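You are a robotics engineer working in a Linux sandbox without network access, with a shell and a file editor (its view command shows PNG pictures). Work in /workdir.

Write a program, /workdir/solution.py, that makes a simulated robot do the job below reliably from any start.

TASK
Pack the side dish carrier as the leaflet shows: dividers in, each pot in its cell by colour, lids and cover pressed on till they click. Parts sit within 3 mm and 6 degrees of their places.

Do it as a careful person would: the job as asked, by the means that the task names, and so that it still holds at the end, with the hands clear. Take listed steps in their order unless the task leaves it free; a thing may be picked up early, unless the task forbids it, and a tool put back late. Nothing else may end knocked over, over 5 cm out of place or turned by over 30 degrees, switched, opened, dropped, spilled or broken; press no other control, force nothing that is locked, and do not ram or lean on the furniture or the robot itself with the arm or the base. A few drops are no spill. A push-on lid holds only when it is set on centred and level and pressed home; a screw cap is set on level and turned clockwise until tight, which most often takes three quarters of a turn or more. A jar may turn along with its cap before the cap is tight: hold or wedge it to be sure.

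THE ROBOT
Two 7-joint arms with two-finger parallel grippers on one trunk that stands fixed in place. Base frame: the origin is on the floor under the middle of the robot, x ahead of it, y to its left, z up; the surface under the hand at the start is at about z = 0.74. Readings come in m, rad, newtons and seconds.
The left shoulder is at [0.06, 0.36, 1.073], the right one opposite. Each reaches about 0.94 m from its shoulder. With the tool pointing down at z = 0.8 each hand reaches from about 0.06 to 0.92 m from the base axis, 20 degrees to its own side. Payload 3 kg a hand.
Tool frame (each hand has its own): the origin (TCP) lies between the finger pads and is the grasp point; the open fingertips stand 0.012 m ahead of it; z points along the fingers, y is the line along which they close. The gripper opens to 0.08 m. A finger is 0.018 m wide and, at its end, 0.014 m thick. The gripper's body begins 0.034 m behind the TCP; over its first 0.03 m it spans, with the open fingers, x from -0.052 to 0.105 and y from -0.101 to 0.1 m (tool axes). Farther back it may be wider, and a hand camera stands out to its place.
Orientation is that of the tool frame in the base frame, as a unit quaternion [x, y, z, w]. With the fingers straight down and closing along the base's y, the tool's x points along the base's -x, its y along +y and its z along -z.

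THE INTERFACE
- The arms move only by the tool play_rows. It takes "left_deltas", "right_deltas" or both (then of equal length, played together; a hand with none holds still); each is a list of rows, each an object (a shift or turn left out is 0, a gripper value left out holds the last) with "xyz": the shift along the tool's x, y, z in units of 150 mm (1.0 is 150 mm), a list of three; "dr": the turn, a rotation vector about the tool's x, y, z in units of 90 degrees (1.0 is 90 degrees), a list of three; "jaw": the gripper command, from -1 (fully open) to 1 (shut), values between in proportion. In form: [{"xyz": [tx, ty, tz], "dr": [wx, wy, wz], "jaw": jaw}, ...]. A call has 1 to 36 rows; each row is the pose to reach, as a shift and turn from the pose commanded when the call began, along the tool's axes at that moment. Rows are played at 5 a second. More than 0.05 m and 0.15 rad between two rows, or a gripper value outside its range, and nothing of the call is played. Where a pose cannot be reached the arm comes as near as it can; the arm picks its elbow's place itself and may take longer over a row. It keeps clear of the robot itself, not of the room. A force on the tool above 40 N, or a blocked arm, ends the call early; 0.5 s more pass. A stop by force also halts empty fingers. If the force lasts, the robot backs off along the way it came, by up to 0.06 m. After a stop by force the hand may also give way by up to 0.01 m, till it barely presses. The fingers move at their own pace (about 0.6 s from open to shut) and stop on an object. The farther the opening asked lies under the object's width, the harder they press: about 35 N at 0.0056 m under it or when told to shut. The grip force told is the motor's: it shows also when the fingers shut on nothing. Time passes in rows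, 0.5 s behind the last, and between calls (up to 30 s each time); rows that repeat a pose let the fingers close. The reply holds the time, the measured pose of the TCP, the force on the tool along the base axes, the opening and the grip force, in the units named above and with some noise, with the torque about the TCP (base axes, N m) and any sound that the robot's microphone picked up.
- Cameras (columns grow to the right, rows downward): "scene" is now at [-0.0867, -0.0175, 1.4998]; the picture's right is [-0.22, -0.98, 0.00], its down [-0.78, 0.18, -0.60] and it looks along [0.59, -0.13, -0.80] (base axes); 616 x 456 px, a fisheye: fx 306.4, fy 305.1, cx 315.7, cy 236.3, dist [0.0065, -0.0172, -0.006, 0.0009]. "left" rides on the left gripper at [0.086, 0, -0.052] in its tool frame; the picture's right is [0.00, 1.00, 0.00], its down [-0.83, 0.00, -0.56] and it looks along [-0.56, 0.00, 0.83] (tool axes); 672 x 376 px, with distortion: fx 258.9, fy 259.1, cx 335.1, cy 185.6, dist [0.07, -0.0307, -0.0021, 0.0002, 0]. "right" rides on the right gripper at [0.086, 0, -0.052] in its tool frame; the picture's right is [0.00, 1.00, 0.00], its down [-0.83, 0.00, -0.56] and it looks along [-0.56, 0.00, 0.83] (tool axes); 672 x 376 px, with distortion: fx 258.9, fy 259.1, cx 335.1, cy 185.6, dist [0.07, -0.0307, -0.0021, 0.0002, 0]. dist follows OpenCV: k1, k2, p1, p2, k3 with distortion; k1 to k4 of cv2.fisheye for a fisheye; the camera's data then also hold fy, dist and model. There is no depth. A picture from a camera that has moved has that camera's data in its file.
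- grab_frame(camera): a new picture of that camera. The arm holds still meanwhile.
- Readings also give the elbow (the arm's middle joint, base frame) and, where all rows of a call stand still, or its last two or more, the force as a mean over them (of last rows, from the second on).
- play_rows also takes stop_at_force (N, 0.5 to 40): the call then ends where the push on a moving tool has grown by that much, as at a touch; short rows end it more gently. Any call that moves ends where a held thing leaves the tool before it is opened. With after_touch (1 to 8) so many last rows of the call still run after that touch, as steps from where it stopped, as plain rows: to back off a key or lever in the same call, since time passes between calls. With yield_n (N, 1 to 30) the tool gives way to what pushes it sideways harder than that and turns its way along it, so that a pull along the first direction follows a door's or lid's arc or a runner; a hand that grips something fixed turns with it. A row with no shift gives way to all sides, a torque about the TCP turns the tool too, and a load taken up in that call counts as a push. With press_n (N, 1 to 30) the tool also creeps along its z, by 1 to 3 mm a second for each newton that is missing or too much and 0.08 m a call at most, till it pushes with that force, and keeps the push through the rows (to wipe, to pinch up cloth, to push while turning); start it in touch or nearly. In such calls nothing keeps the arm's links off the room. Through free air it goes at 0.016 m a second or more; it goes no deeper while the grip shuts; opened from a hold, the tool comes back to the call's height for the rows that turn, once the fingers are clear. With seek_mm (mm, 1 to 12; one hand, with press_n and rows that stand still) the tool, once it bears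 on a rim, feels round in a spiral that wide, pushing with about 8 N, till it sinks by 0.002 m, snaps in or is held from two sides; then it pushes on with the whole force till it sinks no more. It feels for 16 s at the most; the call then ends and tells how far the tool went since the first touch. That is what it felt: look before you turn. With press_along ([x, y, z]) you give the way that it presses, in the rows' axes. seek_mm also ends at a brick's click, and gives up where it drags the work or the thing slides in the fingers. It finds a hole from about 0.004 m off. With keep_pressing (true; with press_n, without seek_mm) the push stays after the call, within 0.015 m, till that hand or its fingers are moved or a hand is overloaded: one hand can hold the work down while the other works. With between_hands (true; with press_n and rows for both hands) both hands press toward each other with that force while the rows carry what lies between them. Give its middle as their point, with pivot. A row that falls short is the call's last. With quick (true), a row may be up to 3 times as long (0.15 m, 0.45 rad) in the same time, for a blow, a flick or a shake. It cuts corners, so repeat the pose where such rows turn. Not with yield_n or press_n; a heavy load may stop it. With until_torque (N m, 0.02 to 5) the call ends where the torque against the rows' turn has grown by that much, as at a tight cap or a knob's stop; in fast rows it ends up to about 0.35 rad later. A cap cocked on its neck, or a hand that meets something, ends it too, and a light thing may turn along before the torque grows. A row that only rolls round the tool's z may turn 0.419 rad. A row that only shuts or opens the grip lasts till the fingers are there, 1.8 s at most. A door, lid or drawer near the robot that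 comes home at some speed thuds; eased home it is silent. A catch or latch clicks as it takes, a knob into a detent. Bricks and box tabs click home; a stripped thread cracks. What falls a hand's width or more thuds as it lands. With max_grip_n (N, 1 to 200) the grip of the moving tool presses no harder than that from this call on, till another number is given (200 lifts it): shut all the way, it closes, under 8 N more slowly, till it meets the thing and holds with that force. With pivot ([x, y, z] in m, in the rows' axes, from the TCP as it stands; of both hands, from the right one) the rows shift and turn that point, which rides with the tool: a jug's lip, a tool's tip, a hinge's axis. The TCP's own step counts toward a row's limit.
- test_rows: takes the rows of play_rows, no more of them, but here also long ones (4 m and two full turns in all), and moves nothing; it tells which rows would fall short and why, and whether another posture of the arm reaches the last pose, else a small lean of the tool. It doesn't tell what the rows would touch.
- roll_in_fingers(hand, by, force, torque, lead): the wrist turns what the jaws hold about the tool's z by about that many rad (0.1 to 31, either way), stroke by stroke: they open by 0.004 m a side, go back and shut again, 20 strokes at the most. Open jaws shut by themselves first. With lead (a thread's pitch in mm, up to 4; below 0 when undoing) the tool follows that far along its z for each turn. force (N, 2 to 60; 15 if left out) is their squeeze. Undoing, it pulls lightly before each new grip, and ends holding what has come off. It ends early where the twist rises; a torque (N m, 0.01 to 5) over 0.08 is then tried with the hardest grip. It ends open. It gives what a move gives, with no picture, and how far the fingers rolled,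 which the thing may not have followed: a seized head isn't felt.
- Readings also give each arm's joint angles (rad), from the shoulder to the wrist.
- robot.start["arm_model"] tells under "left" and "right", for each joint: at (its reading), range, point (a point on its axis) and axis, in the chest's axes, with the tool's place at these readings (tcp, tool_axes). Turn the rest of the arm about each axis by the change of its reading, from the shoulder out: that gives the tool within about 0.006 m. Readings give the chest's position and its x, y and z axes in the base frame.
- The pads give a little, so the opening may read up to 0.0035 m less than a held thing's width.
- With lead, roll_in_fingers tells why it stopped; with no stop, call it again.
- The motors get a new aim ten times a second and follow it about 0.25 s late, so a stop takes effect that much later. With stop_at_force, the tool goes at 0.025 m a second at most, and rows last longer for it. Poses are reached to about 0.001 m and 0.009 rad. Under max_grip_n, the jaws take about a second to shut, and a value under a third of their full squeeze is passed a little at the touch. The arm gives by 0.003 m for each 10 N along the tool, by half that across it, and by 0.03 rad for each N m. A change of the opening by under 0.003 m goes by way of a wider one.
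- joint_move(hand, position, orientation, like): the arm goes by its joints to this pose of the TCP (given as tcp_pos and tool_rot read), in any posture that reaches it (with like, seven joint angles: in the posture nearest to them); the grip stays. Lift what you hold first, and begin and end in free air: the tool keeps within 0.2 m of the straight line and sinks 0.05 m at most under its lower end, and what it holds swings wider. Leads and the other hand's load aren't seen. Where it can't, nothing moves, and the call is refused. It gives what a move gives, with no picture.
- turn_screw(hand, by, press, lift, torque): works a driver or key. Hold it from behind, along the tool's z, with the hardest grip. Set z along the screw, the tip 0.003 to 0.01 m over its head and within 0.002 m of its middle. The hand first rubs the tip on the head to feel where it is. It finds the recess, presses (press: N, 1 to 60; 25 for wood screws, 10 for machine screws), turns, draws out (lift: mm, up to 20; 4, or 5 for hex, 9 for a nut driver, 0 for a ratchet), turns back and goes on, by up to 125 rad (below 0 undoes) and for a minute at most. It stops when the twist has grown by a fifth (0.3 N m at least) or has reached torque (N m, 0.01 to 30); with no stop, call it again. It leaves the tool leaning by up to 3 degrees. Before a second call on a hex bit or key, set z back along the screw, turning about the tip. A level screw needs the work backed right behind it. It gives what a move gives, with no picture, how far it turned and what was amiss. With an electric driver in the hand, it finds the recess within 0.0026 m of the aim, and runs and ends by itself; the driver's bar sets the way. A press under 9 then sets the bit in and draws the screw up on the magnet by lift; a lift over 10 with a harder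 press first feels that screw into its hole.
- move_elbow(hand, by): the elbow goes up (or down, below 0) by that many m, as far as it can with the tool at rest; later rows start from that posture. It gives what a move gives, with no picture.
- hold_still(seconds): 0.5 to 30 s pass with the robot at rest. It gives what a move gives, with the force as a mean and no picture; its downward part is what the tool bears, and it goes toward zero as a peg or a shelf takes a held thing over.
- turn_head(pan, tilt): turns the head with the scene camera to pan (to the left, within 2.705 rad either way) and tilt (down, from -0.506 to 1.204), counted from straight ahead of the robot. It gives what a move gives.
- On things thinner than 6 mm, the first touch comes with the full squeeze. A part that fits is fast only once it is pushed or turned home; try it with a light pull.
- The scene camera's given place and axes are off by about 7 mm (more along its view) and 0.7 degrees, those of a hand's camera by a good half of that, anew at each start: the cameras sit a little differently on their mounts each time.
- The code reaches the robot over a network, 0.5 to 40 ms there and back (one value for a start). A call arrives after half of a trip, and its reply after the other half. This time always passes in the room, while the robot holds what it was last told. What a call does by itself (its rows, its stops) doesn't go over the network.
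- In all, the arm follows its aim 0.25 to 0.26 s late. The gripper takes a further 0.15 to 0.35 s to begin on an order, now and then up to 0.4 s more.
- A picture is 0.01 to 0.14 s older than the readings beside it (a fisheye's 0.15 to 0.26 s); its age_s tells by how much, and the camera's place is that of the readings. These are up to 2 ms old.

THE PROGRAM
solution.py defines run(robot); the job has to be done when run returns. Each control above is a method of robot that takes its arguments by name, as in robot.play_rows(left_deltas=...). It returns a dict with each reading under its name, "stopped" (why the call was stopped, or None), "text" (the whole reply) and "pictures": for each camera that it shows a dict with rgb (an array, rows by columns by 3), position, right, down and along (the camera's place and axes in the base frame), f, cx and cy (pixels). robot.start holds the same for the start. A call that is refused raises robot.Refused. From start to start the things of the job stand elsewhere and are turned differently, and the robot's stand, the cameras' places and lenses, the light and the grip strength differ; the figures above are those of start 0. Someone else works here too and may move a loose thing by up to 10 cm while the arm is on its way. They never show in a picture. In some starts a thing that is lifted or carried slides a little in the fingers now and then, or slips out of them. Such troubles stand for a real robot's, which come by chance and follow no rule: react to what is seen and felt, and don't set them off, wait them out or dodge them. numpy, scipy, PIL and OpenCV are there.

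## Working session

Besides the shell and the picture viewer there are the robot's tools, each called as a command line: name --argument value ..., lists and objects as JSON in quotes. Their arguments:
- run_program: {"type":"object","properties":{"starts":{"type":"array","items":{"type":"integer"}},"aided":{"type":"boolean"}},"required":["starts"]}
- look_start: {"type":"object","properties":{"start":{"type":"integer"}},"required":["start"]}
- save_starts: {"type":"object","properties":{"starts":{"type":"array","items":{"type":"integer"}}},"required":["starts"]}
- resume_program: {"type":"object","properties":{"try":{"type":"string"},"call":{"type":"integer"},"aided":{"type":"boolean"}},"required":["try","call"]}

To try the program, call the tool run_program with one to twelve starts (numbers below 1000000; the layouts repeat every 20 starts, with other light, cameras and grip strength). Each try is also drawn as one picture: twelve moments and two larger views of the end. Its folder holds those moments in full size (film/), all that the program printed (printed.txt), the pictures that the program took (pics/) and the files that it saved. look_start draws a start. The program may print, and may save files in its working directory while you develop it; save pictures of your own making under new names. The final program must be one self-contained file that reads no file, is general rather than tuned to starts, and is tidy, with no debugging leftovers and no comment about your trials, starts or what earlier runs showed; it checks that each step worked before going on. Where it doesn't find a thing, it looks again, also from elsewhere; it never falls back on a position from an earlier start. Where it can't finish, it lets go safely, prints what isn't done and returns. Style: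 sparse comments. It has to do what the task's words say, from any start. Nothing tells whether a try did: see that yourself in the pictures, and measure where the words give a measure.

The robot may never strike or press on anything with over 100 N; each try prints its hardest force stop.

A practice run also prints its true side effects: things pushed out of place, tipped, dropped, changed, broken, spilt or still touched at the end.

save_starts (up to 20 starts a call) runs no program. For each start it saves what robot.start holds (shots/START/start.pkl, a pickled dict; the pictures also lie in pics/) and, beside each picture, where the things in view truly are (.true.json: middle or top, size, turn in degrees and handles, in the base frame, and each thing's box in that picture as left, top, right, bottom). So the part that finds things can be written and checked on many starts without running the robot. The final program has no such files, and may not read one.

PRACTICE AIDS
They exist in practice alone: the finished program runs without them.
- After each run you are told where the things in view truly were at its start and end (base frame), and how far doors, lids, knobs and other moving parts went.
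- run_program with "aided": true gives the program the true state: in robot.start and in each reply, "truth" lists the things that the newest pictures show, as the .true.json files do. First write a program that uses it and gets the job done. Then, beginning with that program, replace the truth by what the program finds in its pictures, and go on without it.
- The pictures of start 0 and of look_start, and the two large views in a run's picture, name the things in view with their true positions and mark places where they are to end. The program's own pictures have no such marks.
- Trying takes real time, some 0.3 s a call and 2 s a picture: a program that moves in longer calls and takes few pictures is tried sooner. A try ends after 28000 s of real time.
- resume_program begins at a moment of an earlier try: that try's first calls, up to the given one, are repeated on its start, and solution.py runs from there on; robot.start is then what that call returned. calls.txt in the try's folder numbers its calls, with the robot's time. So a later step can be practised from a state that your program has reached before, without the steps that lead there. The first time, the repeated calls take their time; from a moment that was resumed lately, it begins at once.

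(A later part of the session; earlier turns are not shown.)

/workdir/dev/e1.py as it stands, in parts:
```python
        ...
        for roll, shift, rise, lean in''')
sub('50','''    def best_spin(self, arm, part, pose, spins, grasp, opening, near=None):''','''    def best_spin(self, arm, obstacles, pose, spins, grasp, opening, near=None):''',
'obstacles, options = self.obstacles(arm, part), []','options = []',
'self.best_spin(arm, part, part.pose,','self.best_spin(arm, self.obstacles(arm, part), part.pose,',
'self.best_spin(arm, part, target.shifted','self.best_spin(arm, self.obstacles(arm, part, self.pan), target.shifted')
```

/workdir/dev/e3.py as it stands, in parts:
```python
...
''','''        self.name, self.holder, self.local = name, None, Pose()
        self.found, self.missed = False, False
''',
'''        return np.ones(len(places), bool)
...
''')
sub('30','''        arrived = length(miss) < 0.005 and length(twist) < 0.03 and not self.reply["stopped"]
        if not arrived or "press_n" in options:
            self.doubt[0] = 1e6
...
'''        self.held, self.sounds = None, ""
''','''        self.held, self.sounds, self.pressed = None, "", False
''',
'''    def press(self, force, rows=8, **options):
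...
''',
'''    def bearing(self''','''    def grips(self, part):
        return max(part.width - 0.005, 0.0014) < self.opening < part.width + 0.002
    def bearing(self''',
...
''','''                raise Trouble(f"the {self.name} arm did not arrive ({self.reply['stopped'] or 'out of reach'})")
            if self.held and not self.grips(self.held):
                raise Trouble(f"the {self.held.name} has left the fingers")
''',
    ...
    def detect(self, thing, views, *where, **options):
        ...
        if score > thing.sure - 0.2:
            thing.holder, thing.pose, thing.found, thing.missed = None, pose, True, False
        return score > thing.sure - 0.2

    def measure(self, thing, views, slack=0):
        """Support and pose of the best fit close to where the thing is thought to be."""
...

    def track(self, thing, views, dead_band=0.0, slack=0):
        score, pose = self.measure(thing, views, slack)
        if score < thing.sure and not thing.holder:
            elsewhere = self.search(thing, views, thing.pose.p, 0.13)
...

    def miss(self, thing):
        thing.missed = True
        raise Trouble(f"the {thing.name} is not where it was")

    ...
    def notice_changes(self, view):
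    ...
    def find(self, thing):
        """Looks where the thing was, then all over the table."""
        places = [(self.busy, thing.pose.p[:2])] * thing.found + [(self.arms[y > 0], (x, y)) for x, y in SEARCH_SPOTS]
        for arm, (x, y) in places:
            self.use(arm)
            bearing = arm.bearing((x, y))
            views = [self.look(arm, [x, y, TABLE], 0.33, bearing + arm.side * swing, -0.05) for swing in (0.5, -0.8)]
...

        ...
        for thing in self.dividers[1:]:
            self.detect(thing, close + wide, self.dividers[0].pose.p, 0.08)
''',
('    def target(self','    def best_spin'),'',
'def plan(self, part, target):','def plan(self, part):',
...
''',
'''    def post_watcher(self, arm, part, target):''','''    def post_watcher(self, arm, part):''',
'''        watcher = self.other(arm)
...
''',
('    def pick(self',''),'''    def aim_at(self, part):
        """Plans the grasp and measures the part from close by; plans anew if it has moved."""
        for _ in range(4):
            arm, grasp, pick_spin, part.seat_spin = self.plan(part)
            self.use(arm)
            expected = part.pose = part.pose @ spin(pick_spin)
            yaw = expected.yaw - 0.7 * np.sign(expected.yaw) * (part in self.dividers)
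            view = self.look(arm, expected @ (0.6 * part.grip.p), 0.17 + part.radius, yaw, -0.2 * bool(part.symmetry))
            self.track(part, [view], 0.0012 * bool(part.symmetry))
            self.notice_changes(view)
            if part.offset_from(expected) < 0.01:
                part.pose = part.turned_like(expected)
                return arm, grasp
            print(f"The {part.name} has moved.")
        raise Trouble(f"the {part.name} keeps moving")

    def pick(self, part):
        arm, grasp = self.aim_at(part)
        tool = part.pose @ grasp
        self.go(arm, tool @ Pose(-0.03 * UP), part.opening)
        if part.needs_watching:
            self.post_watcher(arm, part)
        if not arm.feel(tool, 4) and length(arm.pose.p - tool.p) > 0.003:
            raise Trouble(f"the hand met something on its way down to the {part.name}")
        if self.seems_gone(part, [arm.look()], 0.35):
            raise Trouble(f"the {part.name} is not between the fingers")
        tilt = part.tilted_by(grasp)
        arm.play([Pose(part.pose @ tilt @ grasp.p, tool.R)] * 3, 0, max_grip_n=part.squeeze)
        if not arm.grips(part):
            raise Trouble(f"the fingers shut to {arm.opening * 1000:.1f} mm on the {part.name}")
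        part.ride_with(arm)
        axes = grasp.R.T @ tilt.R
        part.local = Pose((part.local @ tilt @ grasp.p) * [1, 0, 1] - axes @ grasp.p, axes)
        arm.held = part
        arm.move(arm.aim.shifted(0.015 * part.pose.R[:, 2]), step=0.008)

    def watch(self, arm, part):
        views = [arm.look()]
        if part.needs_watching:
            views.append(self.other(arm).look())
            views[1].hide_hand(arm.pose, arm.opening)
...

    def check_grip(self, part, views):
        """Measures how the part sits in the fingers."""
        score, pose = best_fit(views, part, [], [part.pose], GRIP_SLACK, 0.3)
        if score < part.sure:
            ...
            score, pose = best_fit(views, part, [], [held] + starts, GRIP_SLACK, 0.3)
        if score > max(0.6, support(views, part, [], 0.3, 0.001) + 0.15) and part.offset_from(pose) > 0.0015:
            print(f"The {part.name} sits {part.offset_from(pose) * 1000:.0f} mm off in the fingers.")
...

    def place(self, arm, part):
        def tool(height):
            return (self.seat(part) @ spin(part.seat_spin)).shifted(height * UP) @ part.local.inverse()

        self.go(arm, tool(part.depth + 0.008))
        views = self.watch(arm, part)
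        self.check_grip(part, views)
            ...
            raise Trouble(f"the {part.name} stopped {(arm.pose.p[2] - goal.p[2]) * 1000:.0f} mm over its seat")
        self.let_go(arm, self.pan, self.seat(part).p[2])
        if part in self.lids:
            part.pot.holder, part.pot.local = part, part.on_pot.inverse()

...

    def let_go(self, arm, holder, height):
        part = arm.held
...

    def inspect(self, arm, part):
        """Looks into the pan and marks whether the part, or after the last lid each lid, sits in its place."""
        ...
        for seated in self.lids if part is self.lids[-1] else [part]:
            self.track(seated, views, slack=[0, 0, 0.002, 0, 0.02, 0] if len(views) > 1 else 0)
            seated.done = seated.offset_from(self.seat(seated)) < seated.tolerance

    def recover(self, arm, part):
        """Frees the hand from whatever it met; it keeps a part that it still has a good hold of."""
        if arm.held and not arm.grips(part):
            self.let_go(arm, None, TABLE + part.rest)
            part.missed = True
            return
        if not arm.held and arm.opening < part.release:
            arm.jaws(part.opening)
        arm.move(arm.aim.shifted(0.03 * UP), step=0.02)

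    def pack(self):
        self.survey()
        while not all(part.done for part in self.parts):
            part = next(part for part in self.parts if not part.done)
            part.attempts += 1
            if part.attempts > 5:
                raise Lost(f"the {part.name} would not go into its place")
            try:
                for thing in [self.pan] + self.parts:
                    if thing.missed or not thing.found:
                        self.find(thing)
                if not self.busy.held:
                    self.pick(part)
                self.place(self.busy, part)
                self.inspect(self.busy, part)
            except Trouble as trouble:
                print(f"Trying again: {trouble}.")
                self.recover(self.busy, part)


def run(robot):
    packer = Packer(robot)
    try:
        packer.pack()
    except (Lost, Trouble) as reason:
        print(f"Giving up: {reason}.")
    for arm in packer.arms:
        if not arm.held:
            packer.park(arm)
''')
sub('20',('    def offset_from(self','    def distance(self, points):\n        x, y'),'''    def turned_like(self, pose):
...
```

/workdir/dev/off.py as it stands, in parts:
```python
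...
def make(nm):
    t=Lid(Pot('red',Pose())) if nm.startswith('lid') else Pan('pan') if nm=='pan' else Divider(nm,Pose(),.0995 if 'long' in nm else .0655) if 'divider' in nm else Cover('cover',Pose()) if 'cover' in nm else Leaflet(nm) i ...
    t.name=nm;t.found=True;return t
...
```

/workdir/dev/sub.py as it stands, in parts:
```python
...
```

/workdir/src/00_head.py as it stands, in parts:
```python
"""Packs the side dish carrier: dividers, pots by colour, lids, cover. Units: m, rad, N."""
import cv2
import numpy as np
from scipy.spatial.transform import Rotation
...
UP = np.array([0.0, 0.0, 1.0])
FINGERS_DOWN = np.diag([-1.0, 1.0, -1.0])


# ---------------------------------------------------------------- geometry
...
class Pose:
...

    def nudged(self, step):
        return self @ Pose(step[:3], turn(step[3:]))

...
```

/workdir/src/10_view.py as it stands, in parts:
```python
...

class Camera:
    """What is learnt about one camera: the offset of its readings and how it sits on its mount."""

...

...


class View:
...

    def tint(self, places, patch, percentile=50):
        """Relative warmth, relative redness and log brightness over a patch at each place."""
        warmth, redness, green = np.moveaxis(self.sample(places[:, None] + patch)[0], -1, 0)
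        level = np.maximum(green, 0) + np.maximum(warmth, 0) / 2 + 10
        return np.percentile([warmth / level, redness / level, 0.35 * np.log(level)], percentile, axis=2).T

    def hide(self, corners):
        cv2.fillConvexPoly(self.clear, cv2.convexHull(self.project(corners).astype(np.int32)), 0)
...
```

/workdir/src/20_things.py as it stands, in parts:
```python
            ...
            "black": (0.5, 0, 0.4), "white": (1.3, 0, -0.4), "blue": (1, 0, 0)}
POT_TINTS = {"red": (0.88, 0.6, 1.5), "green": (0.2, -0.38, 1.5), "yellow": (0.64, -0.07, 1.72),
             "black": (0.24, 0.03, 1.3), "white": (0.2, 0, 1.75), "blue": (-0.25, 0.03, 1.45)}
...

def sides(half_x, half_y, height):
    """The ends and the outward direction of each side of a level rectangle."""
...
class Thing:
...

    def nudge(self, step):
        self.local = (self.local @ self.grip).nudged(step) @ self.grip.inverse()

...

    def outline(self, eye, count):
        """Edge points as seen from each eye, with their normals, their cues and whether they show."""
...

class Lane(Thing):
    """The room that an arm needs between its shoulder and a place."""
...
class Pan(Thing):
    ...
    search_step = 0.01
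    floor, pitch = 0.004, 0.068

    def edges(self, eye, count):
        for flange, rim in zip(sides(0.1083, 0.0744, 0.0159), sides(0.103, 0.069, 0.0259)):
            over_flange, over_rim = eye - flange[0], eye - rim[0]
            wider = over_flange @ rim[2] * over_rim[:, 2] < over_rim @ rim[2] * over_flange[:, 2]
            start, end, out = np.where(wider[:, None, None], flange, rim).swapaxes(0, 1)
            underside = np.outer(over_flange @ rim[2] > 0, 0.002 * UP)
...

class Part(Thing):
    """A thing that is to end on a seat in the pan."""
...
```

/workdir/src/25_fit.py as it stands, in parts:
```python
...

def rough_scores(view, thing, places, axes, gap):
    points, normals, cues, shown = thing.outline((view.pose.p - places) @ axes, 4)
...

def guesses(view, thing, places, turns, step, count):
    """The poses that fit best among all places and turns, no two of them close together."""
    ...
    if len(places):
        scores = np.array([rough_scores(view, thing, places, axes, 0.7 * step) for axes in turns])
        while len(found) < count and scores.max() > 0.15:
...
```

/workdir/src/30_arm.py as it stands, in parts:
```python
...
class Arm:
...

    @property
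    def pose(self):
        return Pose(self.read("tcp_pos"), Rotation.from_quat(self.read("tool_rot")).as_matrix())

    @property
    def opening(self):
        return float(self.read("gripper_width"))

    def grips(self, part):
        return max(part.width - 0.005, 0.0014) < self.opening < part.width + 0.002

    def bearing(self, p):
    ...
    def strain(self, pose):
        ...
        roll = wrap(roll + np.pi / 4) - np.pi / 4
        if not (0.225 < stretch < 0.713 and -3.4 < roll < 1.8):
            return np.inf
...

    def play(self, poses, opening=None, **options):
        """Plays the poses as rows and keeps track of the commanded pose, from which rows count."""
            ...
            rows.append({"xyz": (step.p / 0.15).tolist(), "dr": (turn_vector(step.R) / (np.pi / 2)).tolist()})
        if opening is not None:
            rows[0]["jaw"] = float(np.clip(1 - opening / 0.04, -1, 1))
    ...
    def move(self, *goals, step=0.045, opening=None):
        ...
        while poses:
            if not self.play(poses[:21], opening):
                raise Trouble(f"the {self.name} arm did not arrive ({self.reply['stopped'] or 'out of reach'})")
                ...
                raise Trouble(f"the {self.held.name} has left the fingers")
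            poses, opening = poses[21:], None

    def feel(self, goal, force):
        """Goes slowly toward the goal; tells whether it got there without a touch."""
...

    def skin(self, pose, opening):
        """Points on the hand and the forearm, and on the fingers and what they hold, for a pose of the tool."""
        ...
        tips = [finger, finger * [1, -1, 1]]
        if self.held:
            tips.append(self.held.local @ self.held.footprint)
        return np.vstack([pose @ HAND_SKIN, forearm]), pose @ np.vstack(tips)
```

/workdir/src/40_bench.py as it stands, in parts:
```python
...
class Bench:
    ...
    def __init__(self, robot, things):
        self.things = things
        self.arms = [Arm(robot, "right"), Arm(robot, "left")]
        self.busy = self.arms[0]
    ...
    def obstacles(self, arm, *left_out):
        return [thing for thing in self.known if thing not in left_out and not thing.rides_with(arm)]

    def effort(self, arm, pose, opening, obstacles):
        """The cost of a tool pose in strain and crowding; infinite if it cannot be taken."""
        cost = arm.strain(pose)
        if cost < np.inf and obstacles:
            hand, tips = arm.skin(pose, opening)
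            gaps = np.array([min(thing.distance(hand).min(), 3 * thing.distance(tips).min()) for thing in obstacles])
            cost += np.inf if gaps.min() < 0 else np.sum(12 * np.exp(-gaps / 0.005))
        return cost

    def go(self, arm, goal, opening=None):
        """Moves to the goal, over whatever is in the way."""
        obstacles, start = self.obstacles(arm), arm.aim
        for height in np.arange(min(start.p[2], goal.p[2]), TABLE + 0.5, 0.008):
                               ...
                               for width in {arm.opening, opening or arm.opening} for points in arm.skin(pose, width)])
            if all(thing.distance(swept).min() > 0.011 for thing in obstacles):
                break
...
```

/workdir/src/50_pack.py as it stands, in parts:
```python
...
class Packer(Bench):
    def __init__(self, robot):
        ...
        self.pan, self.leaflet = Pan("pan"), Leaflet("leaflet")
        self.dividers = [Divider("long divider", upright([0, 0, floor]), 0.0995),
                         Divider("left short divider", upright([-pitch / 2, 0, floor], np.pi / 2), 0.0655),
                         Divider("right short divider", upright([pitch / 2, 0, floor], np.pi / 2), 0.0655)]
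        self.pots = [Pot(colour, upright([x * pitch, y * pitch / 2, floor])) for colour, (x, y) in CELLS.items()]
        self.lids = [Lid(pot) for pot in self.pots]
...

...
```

```bash
cd /workdir/dev; cat > e4.py <<'EOF'
from sub import sub
sub('00','import cv2\n','from collections import namedtuple\n\nimport cv2\n',
'''FINGERS_DOWN = np.diag([-1.0, 1.0, -1.0])
''','''FINGERS_DOWN = np.diag([-1.0, 1.0, -1.0])
RANDOM = np.random.default_rng(0)
''',
'''    def nudged(self''','''    def backed(self, by):
        return self.shifted(-by * self.R[:, 2])

    def nudged(self''')
sub('10',('    def tint(self','    def hide(self'),'''    def tint(self, places, patch, percentile=50):
        return np.percentile(tints(self.sample(places[:, None] + patch)[0]), percentile, axis=1)

''','''class Camera:''','''def tints(colours):
    """Relative warmth, relative redness and log brightness."""
    warmth, redness, green = np.moveaxis(colours, -1, 0)
    level = np.maximum(green, 0) + np.maximum(warmth, 0) / 2 + 10
    return np.stack([warmth / level, redness / level, 0.35 * np.log(level)], -1)


class Camera:''')
sub('20',
'''POT_TINTS = {''','''WOOD_TINT = (0.42, 0, 1.7)
POT_TINTS = {''',
'''def sides(half_x''','''def drum(eye, foot, low, rim, high, count, cue, rim_cue=None, shown=1):
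    """The outline of a cylinder or cone, given by the radius and the height of its two ends."""
    near = np.arctan2(eye[:, 1], eye[:, 0])
    radius = foot + (rim - foot) * (eye[:, 2] - low) / (high - low)
    half = np.arccos(np.clip(radius / (length(eye[:, :2]) + 1e-9), -1, 1))
    for *end, facing, end_cue in ((rim, high, eye[:, 2] > high, rim_cue or cue), (foot, low, eye[:, 2] < low, cue)):
        span = np.where(facing, np.pi - half, half)
        yield arc(*end, near + np.pi * facing, span, 2 * count, end_cue, shown & (span > 1))
    for out in (spokes(near + half), spokes(near - half)):
        yield bar(foot * out + low * UP, rim * out + high * UP, out, count // 2, cue, shown & (half > 1))


def sides(half_x''',
'''        self.found, self.missed = False, False
''','''        self.found, self.missed, self.fallen = False, False, False
''',
'''    def nudge(self, step):
        self.local''','''    @property
    def middle(self):
        return self.solids[0][4] / 2 * UP

    @property
    def hull(self):
        return np.vstack([self.footprint * [x / self.radius, y / self.solids[0][1], 0] + z * UP
                          for x, y, _, *heights in self.solids for z in heights])

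    def nudge(self, step):
        self.local''',
'''    def outline(self''','''    def clearance(self, points):
        return self.distance(points).min()

    def outline(self''',
'''class Lane(Thing):''','''class Table(Thing):
    solids = [(2, 2, 0, 0, TABLE)]


class Lane(Thing):''',
'''    floor, pitch = 0.004, 0.068
''','''    floor, pitch = 0.004, 0.068

    def clearance(self, points):
        x, y, z = (self.pose.inverse() @ points).T
        inside = np.min([0.1 - abs(x), 0.066 - abs(y), z - self.floor], 0)
        return np.maximum(self.distance(points), inside).min()
''',
('class Part(Thing):',''),'''# The tool's pose in the part's frame; sway is how the shutting fingers move the part.
# A makeshift grasp only serves to pick up a part that has fallen.
Grasp = namedtuple("Grasp", "cost pose width opening makeshift sway", defaults=(False, Pose()))


class Part(Thing):
    """A thing that is to end on a seat in the pan."""

    width, opening, release, squeeze = 0.0, 0.0, 0.0, 30
    depth = 0.0  # from free air down to the seat
    tolerance, seat_slack = 0.003, [0.01, 0.01, 0, 0, 0, 0]
    leans = (0, -0.2, 0.2, -0.4)
    pick_spins = seat_spins = (0, np.pi)
    clicks, needs_watching = False, False

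    def __init__(self, name, seat):
        super().__init__(name)
        self.seat, self.attempts, self.clicked, self.done = seat, 0, False, False

    def grasps(self):
        for lean in self.leans:
            pose = tool_pose((self.grip_height + 0.006 * abs(lean)) * UP, 0, lean)
            yield Grasp(5 * abs(lean), pose, self.width, self.opening)
            yield Grasp(5 * abs(lean) + 2, pose, self.width, self.release)
        if self.fallen:
            yield from self.makeshift_grasps()

    def makeshift_grasps(self):
        """Across a round part's waist; the closer to its top the hand comes from, the better."""
        width = 2 * self.radius
        for lean, back, room in grid(np.arange(-3.1, 3.1, 0.155), [0.003, 0.01, 0.02], [0.008, 0.02]):
            cost = 10 + 8 * abs(lean + 0.25) + 300 * back - 50 * room
            if not self.symmetry and back < 0.012 + self.radius * abs(np.sin(lean)) / 2 + self.middle[2] / 2:
                yield Grasp(cost, tool_pose(1.3 * self.middle, 0, lean).backed(back), width, width + room, True)


class Divider(Part):
    rest, grip_height, search_step, sure = 0.005, 0.032, 0.0025, 0.7
    width, opening, release, depth = 0.003, 0.013, 0.012, 0.04
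    seat_slack, needs_watching = [0, 0.005, 0.002, 0, 0.02, 0.04], True
    height = 0.034

    def __init__(self, name, seat, half_length, notches):
        super().__init__(name, seat)
        self.solids, self.notches = [(half_length, 0.0015, 0, 0, self.height)], notches

    def edges(self, eye, count):
        top = self.height * UP
        for start, end, out in sides(self.radius - 0.0002, 0.0015, 0):
            facing, along = (eye - end) @ out > 0, np.cross(UP, out)
            yield bar(end, end + top, out + along, count, FROM_BROWN, facing != ((eye - end) @ along > 0))
            if out[1]:
                yield bar(start + top, end + top, out + UP, count, FROM_BROWN, facing != (eye[:, 2] > self.height))
                yield bar(start, end, out - UP, count, FROM_BROWN, facing != (eye[:, 2] < 0))

    def has_tint(self, tint):
        return (tint[..., 1] > 0.09) & (tint[..., 1] < 0.4) & (tint[..., 0] < 0.75)

    def colour_fits(self, view, places):
        return self.has_tint(view.tint(places, [0.026 * UP]))

    def right_way_up(self, views):
        """How plainly the notches show where they should be."""
        places = (grid(*self.notches)[:, None] + grid(np.linspace(-0.006, 0.006, 13), [0], [0]))
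        return sum(np.ptp(view.sample(self.pose @ places)[0][..., 1], axis=1).mean() for view in views)

    def grasps(self):
        """Beside the leaflet, the hand finds room by rolling, or by gripping higher or off the middle."""
        shifts = [0, -0.018, 0.018, -0.055, 0.055]
        for roll, shift, rise, lean in grid([0, -0.08, 0.08, -0.16, 0.16], shifts, [0, 0.004], [0, -0.25]):
            cost = 12 * abs(roll) + 40 * abs(shift) + 200 * rise + 8 * abs(lean)
            pose = Pose([shift, 0, self.grip_height + rise], turn([roll, 0, 0])) @ tool_pose([0, 0, 0], 0, lean)
            yield Grasp(cost, pose, self.width, self.opening, sway=Pose(0.004 * UP, turn([roll, 0, 0])).backed(0.004))
        if self.fallen:
            for side, shift, lean, room in grid([-1, 1], [0.04, self.radius - 0.012], [0, -0.3, 0.3], [0.008, 0.018]):
                pose = Pose(self.middle + [shift, 0, 0], turn([side * np.pi / 2, 0, 0])) @ tool_pose([0, 0, 0], np.pi, lean)
                yield Grasp(10 + 20 * shift + 9 * abs(lean) - 100 * room, pose.backed(0.013 + 0.01 * abs(lean)),
                            self.height, self.height + room, True)


class Pot(Part):
    solids = [(0.026, 0.026, 0.026, 0, 0.046)]
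    symmetry, grip_height, sure = 0, 0.0475, 0.75
    width, opening, release, squeeze, depth = 0.052, 0.08, 0.06, 20, 0.04
    pick_spins = np.arange(24) * np.pi / 12
    seat_spins = grid(np.arange(4) * np.pi / 2, [0.6, np.pi / 4, 0.97]).sum(1)

    def __init__(self, colour, seat):
        super().__init__(f"{colour} pot", seat)
        self.colour = colour

    def edges(self, eye, count):
        cue = ANY_WAY if self.holder or self.fallen else POT_CUES[self.colour]
        if self.colour != "black" or not isinstance(self.holder, Pan):  # its wall mirrors the steel
            yield from drum(eye, 0.0229, 0.001, 0.0258, 0.0458, count, cue)
        yield arc(0.0241, 0.0458, 0 * eye[:, 0], np.pi, 3 * count, (0, 0, 1.4), unit(eye - 0.046 * UP)[:, 2] > 0.25)

    def has_tint(self, tint, rivals=(WOOD_TINT,)):
        nearest = length(tint[..., None, :] - [*POT_TINTS.values(), *rivals]).argmin(-1)
        return nearest == list(POT_TINTS).index(self.colour)

    def colour_votes(self, view, places):
        """For each place 1 if a pot there has this wall colour, -1 if not, 0 if its wall does not show."""
        eye = view.pose.p - places
        wall = 0.025 * spokes(np.arctan2(eye[:, 1:2], eye[:, :1]) + np.linspace(-0.8, 0.8, 7)) + 0.032 * UP
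        shown = (length(eye[:, :2]) > 0.35 * eye[:, 2]) & view.shows(places + wall[:, 3])
        return np.where(self.has_tint(view.tint(places, wall), ()), 1, -1) * shown

    def colour_fits(self, view, places):
        return self.colour_votes(view, places) > 0

    def looks_right(self, views, place):
        return sum(self.colour_votes(view, place[None])[0] for view in views) > 0


class Lid(Part):
    solids = [(0.029, 0.029, 0.029, 0, 0.009), (0.008, 0.008, 0.008, 0, 0.023)]
    symmetry, grip_height = 0, 0.0235
    width, opening, release, depth = 0.016, 0.045, 0.03, 0.016
    pick_spins = seat_spins = np.arange(24) * np.pi / 12
    clicks, tolerance = True, 0.002
    on_pot = Pose(0.0395 * UP)

    def __init__(self, pot):
        super().__init__(f"lid of the {pot.name}", pot.seat @ self.on_pot)
        self.pot = pot

    def edges(self, eye, count):
        near = np.arctan2(eye[:, 1], eye[:, 0])
        if self.fallen:
            above = eye[:, 2] > 0.0045
            yield arc(0.0291, 0.0091, near, np.where(above, np.pi, 1.2), 3 * count, ANY_WAY)
            yield arc(0.0291, 0.0002, near, np.where(above, 1.2, np.pi), 3 * count, ANY_WAY)
            yield from drum(eye, 0.008, 0.009, 0.008, 0.0225, count // 2, ANY_WAY, shown=above)
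        elif isinstance(self.holder, Arm):  # shaded by the hand
            yield arc(0.0291, 0.0091, near, np.pi, 4 * count, ANY_WAY)
            yield arc(0.0291, 0.0002, near, 1.2, 2 * count, ANY_WAY)
        else:
            yield arc(0.0291, 0.0091, near, np.pi, 4 * count, FROM_WHITE)

    def has_tint(self, tint):
        return (length(tint[..., :2]) < 0.13) & (tint[..., 2] > 1.45)

    def colour_fits(self, view, places):
        return self.has_tint(view.tint(places, ring(0.017, 0.009, 8)))


class Cover(Part):
    solids = [(0.108, 0.074, 0, 0, 0.057), (0.04, 0.007, 0, 0, 0.084)]
    grip_height, search_step = 0.076, 0.006
    width, opening, release, squeeze, depth = 0.015, 0.045, 0.04, 60, 0.06
    seat_slack = [0.005, 0.005, 0.002, 0.02, 0.02, 0.05]
    leans = (0, -0.2, 0.2)
    clicks, needs_watching = True, True

    def edges(self, eye, count):
        for start, end, out in sides(0.10755, 0.0737, 0.05705):
            yield bar(start, end, out, 2 * count, TO_WOOD, (eye - end) @ out < 0)
        for start, end, out in sides(0.0393, 0.0066, 0.0824):
            yield bar(start, end, out, count, FROM_DARK, (eye - end) @ out < 0)

    def has_tint(self, tint):
        return length(tint[..., :2]) < 0.2

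    def colour_fits(self, view, places):
        return view.tint(places, ring(0.002, 0.08, 3))[:, 2] < 1.55

''')
sub('25',('def rough_scores','def guesses'),'''def rough_scores(views, thing, places, axes, gap):
    """How well the colours change across the outline, for many poses at once."""
    total = seen = expected = 0
    for view in views:
        points, normals, cues, shown = thing.outline(((view.pose.p - places)[:, None] @ axes)[:, 0], 4)
        (inner, clear), (outer, also) = (view.sample((points + way * normals) @ axes.swapaxes(-1, -2) + places[:, None])
                                         for way in (-gap, gap))
        scores, usable = np.tanh(contrast(outer - inner, cues) / 20), shown & clear & also
        if thing.fallen:
            scores = (scores + 2 * thing.has_tint(tints(inner)) - thing.has_tint(tints(outer))) / 3
        total, seen, expected = total + (scores * usable).sum(1), seen + usable.sum(1), expected + shown.sum(1)
    return total / np.maximum(seen, 0.7 * expected / len(views) ** 0.5)


def hunt(views, thing, middles, axes, spread, gap, count=5):
    """A random search that scatters the best poses less and less; it starts from middles and axes of the thing."""
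    brood = max(1, 3000 // len(middles))
    for scale in [1, *(0.5 * 0.75 ** np.arange(8))]:
        steps = RANDOM.normal(size=(len(middles), brood, 6)) * scale * np.asarray(spread)
        steps[:, 0] = 0
        middles = (middles[:, None] + steps[..., :3] @ axes.swapaxes(1, 2)).reshape(-1, 3)
        axes = np.repeat(axes, brood, 0) @ turn(steps[..., 3:].reshape(-1, 3))
        scores = rough_scores(views, thing, middles - axes @ thing.middle, axes, 0.0012 + gap * scale ** 0.7)
        best = np.arange(len(scores)) if scale == 1 else scores.reshape(-1, brood).argmax(1) + np.arange(0, len(scores), brood)
        best = best[np.argsort(-scores[best])[:6 * count]]
        middles, axes, brood = middles[best], axes[best], 30
    return [Pose(middle, turned) @ Pose(-thing.middle) for middle, turned in zip(middles[:count], axes)]


def measure(views, thing, others, slack, reach=1.0, needed=0.5):
    """Support and pose of the best fit close to where the thing is thought to be."""
    score, pose = best_fit(views, thing, others, [thing.pose], slack, needed)
    if score < thing.sure:
        starts = hunt(views, thing, thing.pose @ thing.middle[None], thing.pose.R[None], np.multiply(slack, reach), 0.002)
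        score, pose = best_fit(views, thing, others, [thing.pose] + starts, slack, needed)
    return score, pose


''','rough_scores(view, thing, places, axes, 0.7 * step)','rough_scores([view], thing, places, axes, 0.7 * step)')
sub('30',
'''        self.held, self.sounds, self.pressed = None, "", False
''','''        self.held, self.grasp, self.sounds, self.pressed = None, None, "", False
''',
('    def grips(self','    def bearing'),'''    @property
    def grips(self):
        return max(0.7 * self.grasp.width - 0.002, 0.0014) < self.opening < self.grasp.width + 0.002

''',
('        arrived = length(miss)','        if not arrived'),'''        arrived = not self.reply["stopped"] and not any("out of reach" in key for key in self.reply)
        self.doubt[0] += (length(goal.p - self.aim.p) / 0.2) ** 2
''',
'not self.grips(self.held)','not self.grips',
'''    def feel(self''','''    def reaches(self, *goals):
        poses = sum((self.line(a, b, 0.045)[::-4][::-1] for a, b in zip((self.aim,) + goals, goals)), [])
        return "fall short" not in self.robot.test_rows(**{f"{self.name}_deltas": self.rows(poses)})["text"]

    def feel(self''',
('    def play(self','        if opening is not None'),'''    def rows(self, poses):
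        steps = [self.aim.inverse() @ pose for pose in poses]
        return [{"xyz": (step.p / 0.15).tolist(), "dr": (turn_vector(step.R) / (np.pi / 2)).tolist()} for step in steps]

    def play(self, poses, opening=None, **options):
        """Plays the poses as rows and keeps track of the commanded pose, from which rows count."""
        rows = self.rows(poses)
''','self.held.local @ self.held.footprint','self.held.local @ self.held.hull')
sub('40',
'''        self.things = things
''','''        self.things, self.table = things, Table("table")
''',
'return [thing for thing in self.known if thing not in left_out','return [thing for thing in [self.table] + self.known if thing not in left_out',
('''        if cost < np.inf and obstacles:''','    def go('),'''        hand, tips = arm.skin(pose, opening)
        for thing in obstacles:
            if cost < np.inf:
                gap = min(thing.clearance(hand), 3 * thing.clearance(tips))
                cost += np.inf if gap < 0 else 12 * np.exp(-gap / 0.005)
        return cost

''','thing.distance(swept).min() > 0.011','thing.clearance(swept) > 0.011',
'''            thing.holder, thing.pose, thing.found, thing.missed = None, pose, True, False
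''','''            thing.pose, thing.found, thing.missed = pose, True, False
''',
('    def measure(self','        if score < thing.sure and not thing.holder'),'''    def detect_fallen(self, part, views, middle):
        """Searches for a part that may lie any way up, on the table or on other things."""
        part.fallen = True
        middles = RANDOM.uniform([-0.2, -0.2, 0], [0.2, 0.2, 0.09], (150000, 3)) + [*middle, TABLE]
        for view in views:
            colours, shown = view.sample(middles[:, None] + ring(0.8 * part.middle[2], 0, 3))
            middles = middles[(part.has_tint(tints(colours)) | ~shown).any(1)]
        middles = middles[sum(view.shows(middles) for view in views) > 1]
        for other in self.known:
            if other is not part and not isinstance(other, Pan):
                middles = middles[other.distance(middles) > 0.002]
        if not len(middles):
            return False
        axes = Rotation.random(20000, RANDOM).as_matrix()
        starts = hunt(views, part, RANDOM.choice(middles, len(axes)), axes, [0.015] * 3 + [0.6] * 3, 0.006, 10)
        flip = Pose(2 * part.middle, turn([np.pi, 0, 0]))
        starts += [start @ flip for start in starts]
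        score, pose = best_fit(views, part, self.known, starts, [0.01] * 3 + [0.2] * 3, 1.2)
        if score > part.sure - 0.1:
            part.pose, part.found, part.missed = pose, True, False
        return not part.missed

    def track(self, thing, views, dead_band=0.0, slack=None):
        score, pose = measure(views, thing, self.known, slack or thing.level_slack)
''',
('''            bearing = arm.bearing((x, y))''',''),'''            views = [self.look(arm, [x, y, TABLE], 0.31, arm.bearing((x, y)) + arm.side * swing, -0.1)
                     for swing in (1.0, -0.5, -2.0)]
            thing.fallen = False
            if self.search(thing, views)[0] > thing.sure - 0.07 and self.detect(thing, views):
                return
            if isinstance(thing, Part) and thing.found and self.detect_fallen(thing, views, (x, y)):
                return
        raise Lost(f"the {thing.name} is nowhere to be seen")

''')
sub('50',
('        self.dividers = [','        self.pots = '),'''        above, below = np.linspace(0.022, 0.03, 3), np.linspace(0.004, 0.012, 3)
        self.dividers = [Divider("long divider", upright([0, 0, floor]), 0.0995, ([-pitch / 2, pitch / 2], [0], above))]
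        self.dividers += [Divider(f"{side} short divider", upright([x, 0, floor], np.pi / 2), 0.0655, ([0], [0], below))
                          for side, x in (("left", -pitch / 2), ("right", pitch / 2))]
''',
'''            self.detect(thing, close + wide, self.dividers[0].pose.p, 0.08)
''','''            self.detect(thing, close + wide, self.dividers[0].pose.p, 0.08)
        self.spots = [part.pose.p for part in self.parts if part.found and part not in self.dividers]
''',
'''        self.parts = self.dividers''','''        self.spots = []
        self.parts = self.dividers''',
('    def best_spin(self','    def post_watcher'),'''    def best_spin(self, arm, part, pose, spins, grasp, opening, near=None):
        """The cheapest of the turns that leave the part looking the same."""
        obstacles, options = self.obstacles(arm, part), []
        for yaw in spins:
            tool = pose @ spin(yaw) @ grasp
            cost = arm.strain(tool.shifted(0.08 * UP)) + self.effort(arm, tool, opening, obstacles, False)
            options.append((cost + (0 if near is None else 0.2 * abs(arm.unwrapped_yaw(tool) - near)), yaw))
        return min(options)

    def best_seat_spin(self, arm, part, grasp, tool):
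        target = self.seat(part).shifted(0.004 * UP)
        return self.best_spin(arm, part, target, part.seat_spins, grasp, part.release, arm.unwrapped_yaw(tool))

    def plan(self, part):
        """Chooses the arm, the grasp and the part's turn; after failed attempts, chance has a say."""
        plans, bound = [], np.inf
        for grasp in sorted(part.grasps(), key=lambda grasp: grasp.cost):
            for arm in self.arms:
                cost = grasp.cost + 1.5 * (arm is not self.busy) + RANDOM.uniform(0, max(part.attempts - 2, 0))
                if cost > bound:
                    continue
                pick_cost, yaw = self.best_spin(arm, part, part.pose, part.pick_spins, grasp.pose, grasp.opening)
                cost, tool = cost + pick_cost, part.pose @ spin(yaw) @ grasp.pose
                if cost < bound and not grasp.makeshift:
                    cost += self.best_seat_spin(arm, part, Pose(grasp.pose.p, grasp.sway.R.T @ grasp.pose.R), tool)[0]
                if cost < bound:
                    plans.append((cost, arm, grasp, yaw, tool))
                    bound = min(bound, cost + 8 * part.fallen)
        for _, arm, grasp, yaw, tool in sorted(plans, key=lambda plan: plan[0])[:40]:
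            self.use(arm)
            if not part.fallen or arm.reaches(tool.shifted(0.08 * UP), tool):
                return arm, grasp, yaw
        raise Lost(f"no hand can take the {part.name} to its place")

''',
('    def aim_at(self','    def watch(self'),'''    def aim_at(self, part):
        """Plans the grasp and measures the part from close by; plans anew if it has moved."""
        for _ in range(4):
            arm, grasp, yaw = self.plan(part)
            expected = part.pose = part.pose @ spin(yaw)
            if part.fallen:
                return arm, grasp
            yaw = expected.yaw - 0.7 * np.sign(expected.yaw) * (part in self.dividers)
            view = self.look(arm, expected @ (0.6 * part.grip.p), 0.17 + part.radius, yaw, -0.2 * bool(part.symmetry))
            self.track(part, [view], 0.0012 * bool(part.symmetry), part.holder and part.seat_slack)
            self.notice_changes(view)
            if part.offset_from(expected) < 0.01:
                part.pose = part.turned_like(expected)
                return arm, grasp
            print(f"The {part.name} has moved.")
        raise Trouble(f"the {part.name} keeps moving")

    def pick(self, part):
        arm, grasp = self.aim_at(part)
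        tool = part.pose @ grasp.pose
        self.go(arm, tool.backed(0.03 + 0.02 * grasp.makeshift), grasp.opening)
        if part.needs_watching and not grasp.makeshift:
            self.post_watcher(arm, part)
        arm.feel(tool.backed(-0.004 * grasp.makeshift), 4)
        if (tool.inverse() @ arm.pose.p)[2] < -0.003:
            self.miss(part, f"the hand met something on its way down to the {part.name}")
        if not part.fallen and self.seems_gone(part, [arm.look()], 0.35):
            self.miss(part, f"the {part.name} is not between the fingers")
        self.grip(arm, part, grasp)
        arm.move(arm.aim.shifted(0.015 * (part.pose.R[:, 2] if part.pose.tilt < 0.3 else UP)), step=0.008)

    def grip(self, arm, part, grasp):
        arm.grasp, arm.sounds, point = grasp, "", grasp.pose.p
        arm.play([arm.aim.shifted(part.pose.R @ (grasp.sway @ point - point))] * 3, 0, max_grip_n=part.squeeze)
        if not arm.grips:
            self.miss(part, f"the fingers shut to {arm.opening * 1000:.0f} mm on the {part.name}")
        part.ride_with(arm)
        axes = grasp.pose.R.T @ grasp.sway.R
        part.local = Pose((part.local @ grasp.sway @ point) * [1, 0, 1] - axes @ point, axes)
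        arm.held, part.fallen = part, False

    def hand_over(self, giver, part):
        """Passes a divider that was picked up by its edges to the other hand, which takes it by its faces."""
        taker, held = self.other(giver), part.local.inverse()
        meeting = Pose([0.5, 0, TABLE + 0.17], turn([giver.side * np.pi / 4, 0, 0]))
        self.go(giver, min((meeting @ spin(yaw) @ held for yaw in (0, np.pi)), key=lambda tool: tool.R[2, 2]))
        grasp = Grasp(0, tool_pose([held.p[0] - 0.09, 0, part.grip_height]), part.width, 0.05)
        tool = part.pose @ grasp.pose
        self.go(taker, tool.backed(0.12), grasp.opening)
        taker.move(tool.backed(0.025), step=0.02)
        if not taker.feel(tool, 4):
            raise Trouble(f"the {taker.name} hand could not take the {part.name} over")
        self.grip(taker, part, grasp)
        giver.held, self.busy = None, taker
        giver.jaws(0.06)
        giver.move(giver.aim.backed(0.12))
        self.use(taker)
        self.go(taker, tool_pose(taker.aim.p, taker.aim.yaw))
        self.post_watcher(taker, part)

    def put_down(self, arm, part):
        """Sets the part on a free spot of the table, as upright as the grasp allows."""
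        obstacles, options = self.obstacles(arm), []
        load = np.vstack([arm.pose.inverse() @ thing.pose @ thing.hull for thing in self.known if thing.rides_with(arm)])
        for spot in self.spots:
            room = min(thing.distance(spot[None])[0] for thing in obstacles[1:]) - part.solids[0][1]
            for yaw, lean in grid(np.arange(12) * np.pi / 6, np.linspace(-1.1, 0.6, 18)) if room > 0.012 else []:
                tool = tool_pose([0, 0, 0], yaw, lean)
                tool = tool.shifted(spot - tool @ part.local @ part.middle).at_height(TABLE - (tool @ load)[:, 2].min())
                cost = 20 * (tool @ part.local).tilt + 8 * length(tool.p - arm.aim.p) + 0.1 / room
                options.append((cost + self.effort(arm, tool.shifted(0.004 * UP), arm.grasp.opening, obstacles), tool))
        options = [tool for cost, tool in sorted(options, key=lambda option: option[0])[:30] if cost < np.inf]
        tool = next((tool for tool in options if arm.reaches(tool.shifted(0.06 * UP), tool)), None)
        if tool is None:
            raise Lost(f"there is no room to set the {part.name} down")
        self.go(arm, tool.shifted(0.015 * UP))
        arm.feel(tool.shifted(-0.004 * UP), 3)
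        self.let_go(arm, None)
        part.missed = True

''',
('        score, pose = best_fit(views, part, [], [part.pose], GRIP','        if score > max(0.6'),'''        score, pose = measure(views, part, [], GRIP_SLACK, 2, 0.3)
''',
('    def place(self','        self.go(arm, tool(part.depth + 0.008))'),'''    def place(self, arm, part):
        def tool(height):
            return (self.seat(part) @ spin(yaw)).shifted(height * UP) @ part.local.inverse()

        yaw = self.best_seat_spin(arm, part, arm.grasp.pose, arm.aim)[1]
''',
'''        self.let_go(arm, self.pan, self.seat(part).p[2])
''','''        self.let_go(arm, self.pan)
        part.pose = self.seat(part)
''',
('    def let_go(self','    def inspect'),'''    def let_go(self, arm, holder):
        part, arm.held = arm.held, None
        part.ride_with(holder)
        arm.jaws(part.release if holder else 0.08)
        arm.move(arm.aim.shifted(0.03 * UP), step=0.02)

''',
'slack=[0, 0, 0.002, 0, 0.02, 0] if len(views) > 1 else 0','slack=seated.seat_slack',
('    def recover(self','\n\ndef run('),'''    def recover(self, arm, part):
        """Frees the hand from whatever it met, and sets down what is better gripped anew."""
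        if arm.held and not arm.grips:
            self.let_go(arm, None)
            part.missed, part.clicked = True, part.clicked or part.clicks and "snap" in arm.sounds
            return
        if not arm.held and arm.grasp and arm.opening < arm.grasp.opening - 0.004:
            arm.jaws(arm.grasp.opening)
        arm.move(arm.aim.shifted(0.03 * UP), step=0.02)
        if arm.held and part not in self.dividers:
            self.put_down(arm, part)

    def bring(self, part):
        for thing in [self.pan] + self.parts:
            if thing.missed or not thing.found:
                self.find(thing)
        if not self.busy.held:
            self.pick(part)
        if self.busy.grasp.makeshift and part not in self.dividers:
            return self.put_down(self.busy, part)
        if self.busy.grasp.makeshift:
            self.hand_over(self.busy, part)
        self.place(self.busy, part)
        self.inspect(self.busy, part)

    def pack(self):
        self.survey()
        while not all(part.done for part in self.parts):
            self.work_on(next(part for part in self.parts if not part.done))

    def work_on(self, part):
        in_trouble = False
        while not part.done:
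            part.attempts += 1
            if part.attempts > 10:
                raise Lost(f"the {part.name} would not go into its place")
            try:
                if in_trouble:
                    self.recover(self.busy, part)
                in_trouble = False
                self.bring(part)
            except Trouble as trouble:
                print(f"Trying again: {trouble}.")
                in_trouble = True
''')
sub('40','def effort(self, arm, pose, opening, obstacles):','def effort(self, arm, pose, opening, obstacles, loaded=True):',
'''        hand, tips = arm.skin(pose, opening)
        for thing in obstacles:
            if cost < np.inf:
                gap = min(thing.clearance(hand), 3 * thing.clearance(tips))
                cost += np.inf if gap < 0 else 12 * np.exp(-gap / 0.005)
''','''        if cost < np.inf:
            hand, tips = arm.skin(pose, opening, loaded)
            for thing in obstacles:
                gap = min(thing.clearance(hand), 3 * thing.clearance(tips))
                if gap < 0:
                    return np.inf
                cost += 12 * np.exp(-gap / 0.005)
''',
'''    def miss(self, thing):
        thing.missed = True
        raise Trouble(f"the {thing.name} is not where it was")''','''    def miss(self, thing, sign=None):
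        thing.missed = True
        raise Trouble(sign or f"the {thing.name} is not where it was")''',
'''        places = [(self.busy''','''        thing.ride_with(None)
        places = [(self.busy''')
sub('30','def skin(self, pose, opening):','def skin(self, pose, opening, loaded=True):','''        if self.held:
            tips''','''        if self.held and loaded:
            tips''','if not (0.225 < stretch < 0.713 and -3.4 < roll < 1.8):','if not (0.225 < stretch < 0.713 and -3.4 < roll < 1.8 and along[2] < -0.4):',
('''            if not self.play(poses[:21], opening):''','            poses, opening = '),'''            arrived = self.play(poses[:21], opening)
            if self.held and not self.grips:
                raise Trouble(f"the {self.held.name} has left the fingers")
            if not arrived:
                raise Trouble(f"the {self.name} arm did not arrive ({self.reply['stopped'] or 'out of reach'})")
''')
sub('/workdir/dev/off.py',".0995 if 'long' in nm else .0655)",".0995 if 'long' in nm else .0655,([-.034,.034],[0],np.linspace(.022,.03,3)) if 'long' in nm else ([0],[0],np.linspace(.004,.012,3)))")
EOF
python e4.py; cat > t14.py <<'EOF'
from t12 import *
bench('new',Pot.edges,COL)
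class A(Arm):
    def __init__(s,p): s.p=p
    pose=property(lambda s:s.p)
V=load('011_start4')[0]
for i in (27,29,31):
    vs=[V[i],V[i+1]];state(vs[1]);t=state(vs[0])['right short divider'];t.ride_with(A(vs[0].tool));vs[1].hide_hand(vs[0].tool,.003);p0=t.pose
    for k in range(2):
        t0=time.time();s,p=measure(vs,t,[],GRIP_SLACK,2,.3);print(i,round(s,2),(p.p-p0.p)@p0.R*1000,turn_vector(p0.R.T@p.R),round(time.time()-t0,1))
EOF
python t14.py
```

```text
new           red     table n12 rms 0.65 max 1.2 s 0.85/0.72 | held n11 rms 0.58 max 1.2 s 0.87/0.72 | pan n14 rms 0.63 max 1.3 s 0.86/0.58 |
new           green   table n11 rms 0.49 max 0.9 s 0.86/0.79 | held n11 rms 0.76 max 1.5 s 0.79/0.63 | pan n11 rms 0.72 max 1.4 s 0.94/0.78 |
new           yellow  table n13 rms 0.63 max 1.2 s 0.91/0.81 | held n11 rms 0.55 max 1.2 s 0.80/0.62 | pan n11 rms 0.60 max 1.0 s 0.97/0.90 |
new           black   table n11 rms 0.71 max 1.2 s 0.69/0.58 | held n13 rms 1.12 max 3.2 s 0.70/0.53 | pan n14 rms 1.22 max 2.6 s 0.60/0.51 |
new           white   table n9 rms 0.41 max 0.7 s 0.94/0.87 | held n8 rms 0.74 max 1.0 s 0.77/0.67 | pan n8 rms 0.56 max 1.0 s 0.95/0.88 |
new           blue    table n8 rms 0.46 max 0.9 s 0.94/0.84 | held n8 rms 0.41 max 0.7 s 0.83/0.70 | pan n8 rms 0.51 max 0.7 s 0.97/0.92 |
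27 0.55 [ -6.65  -0.   -10.3 ] [ 0.    0.25 -0.  ] 0.3
27 0.52 [ -6.77  -0.   -10.3 ] [ 0.    0.25 -0.  ] 0.2
29 0.57 [ -6.62  -0.   -10.12] [ 0.    0.26 -0.  ] 0.2
29 0.59 [ -6.56  -0.   -10.12] [ 0.    0.26 -0.  ] 0.2
31 0.7 [-5.41  0.   -9.15] [0.   0.22 0.  ] 0.2
31 0.69 [-5.33  0.   -9.17] [0.   0.22 0.  ] 0.2
```

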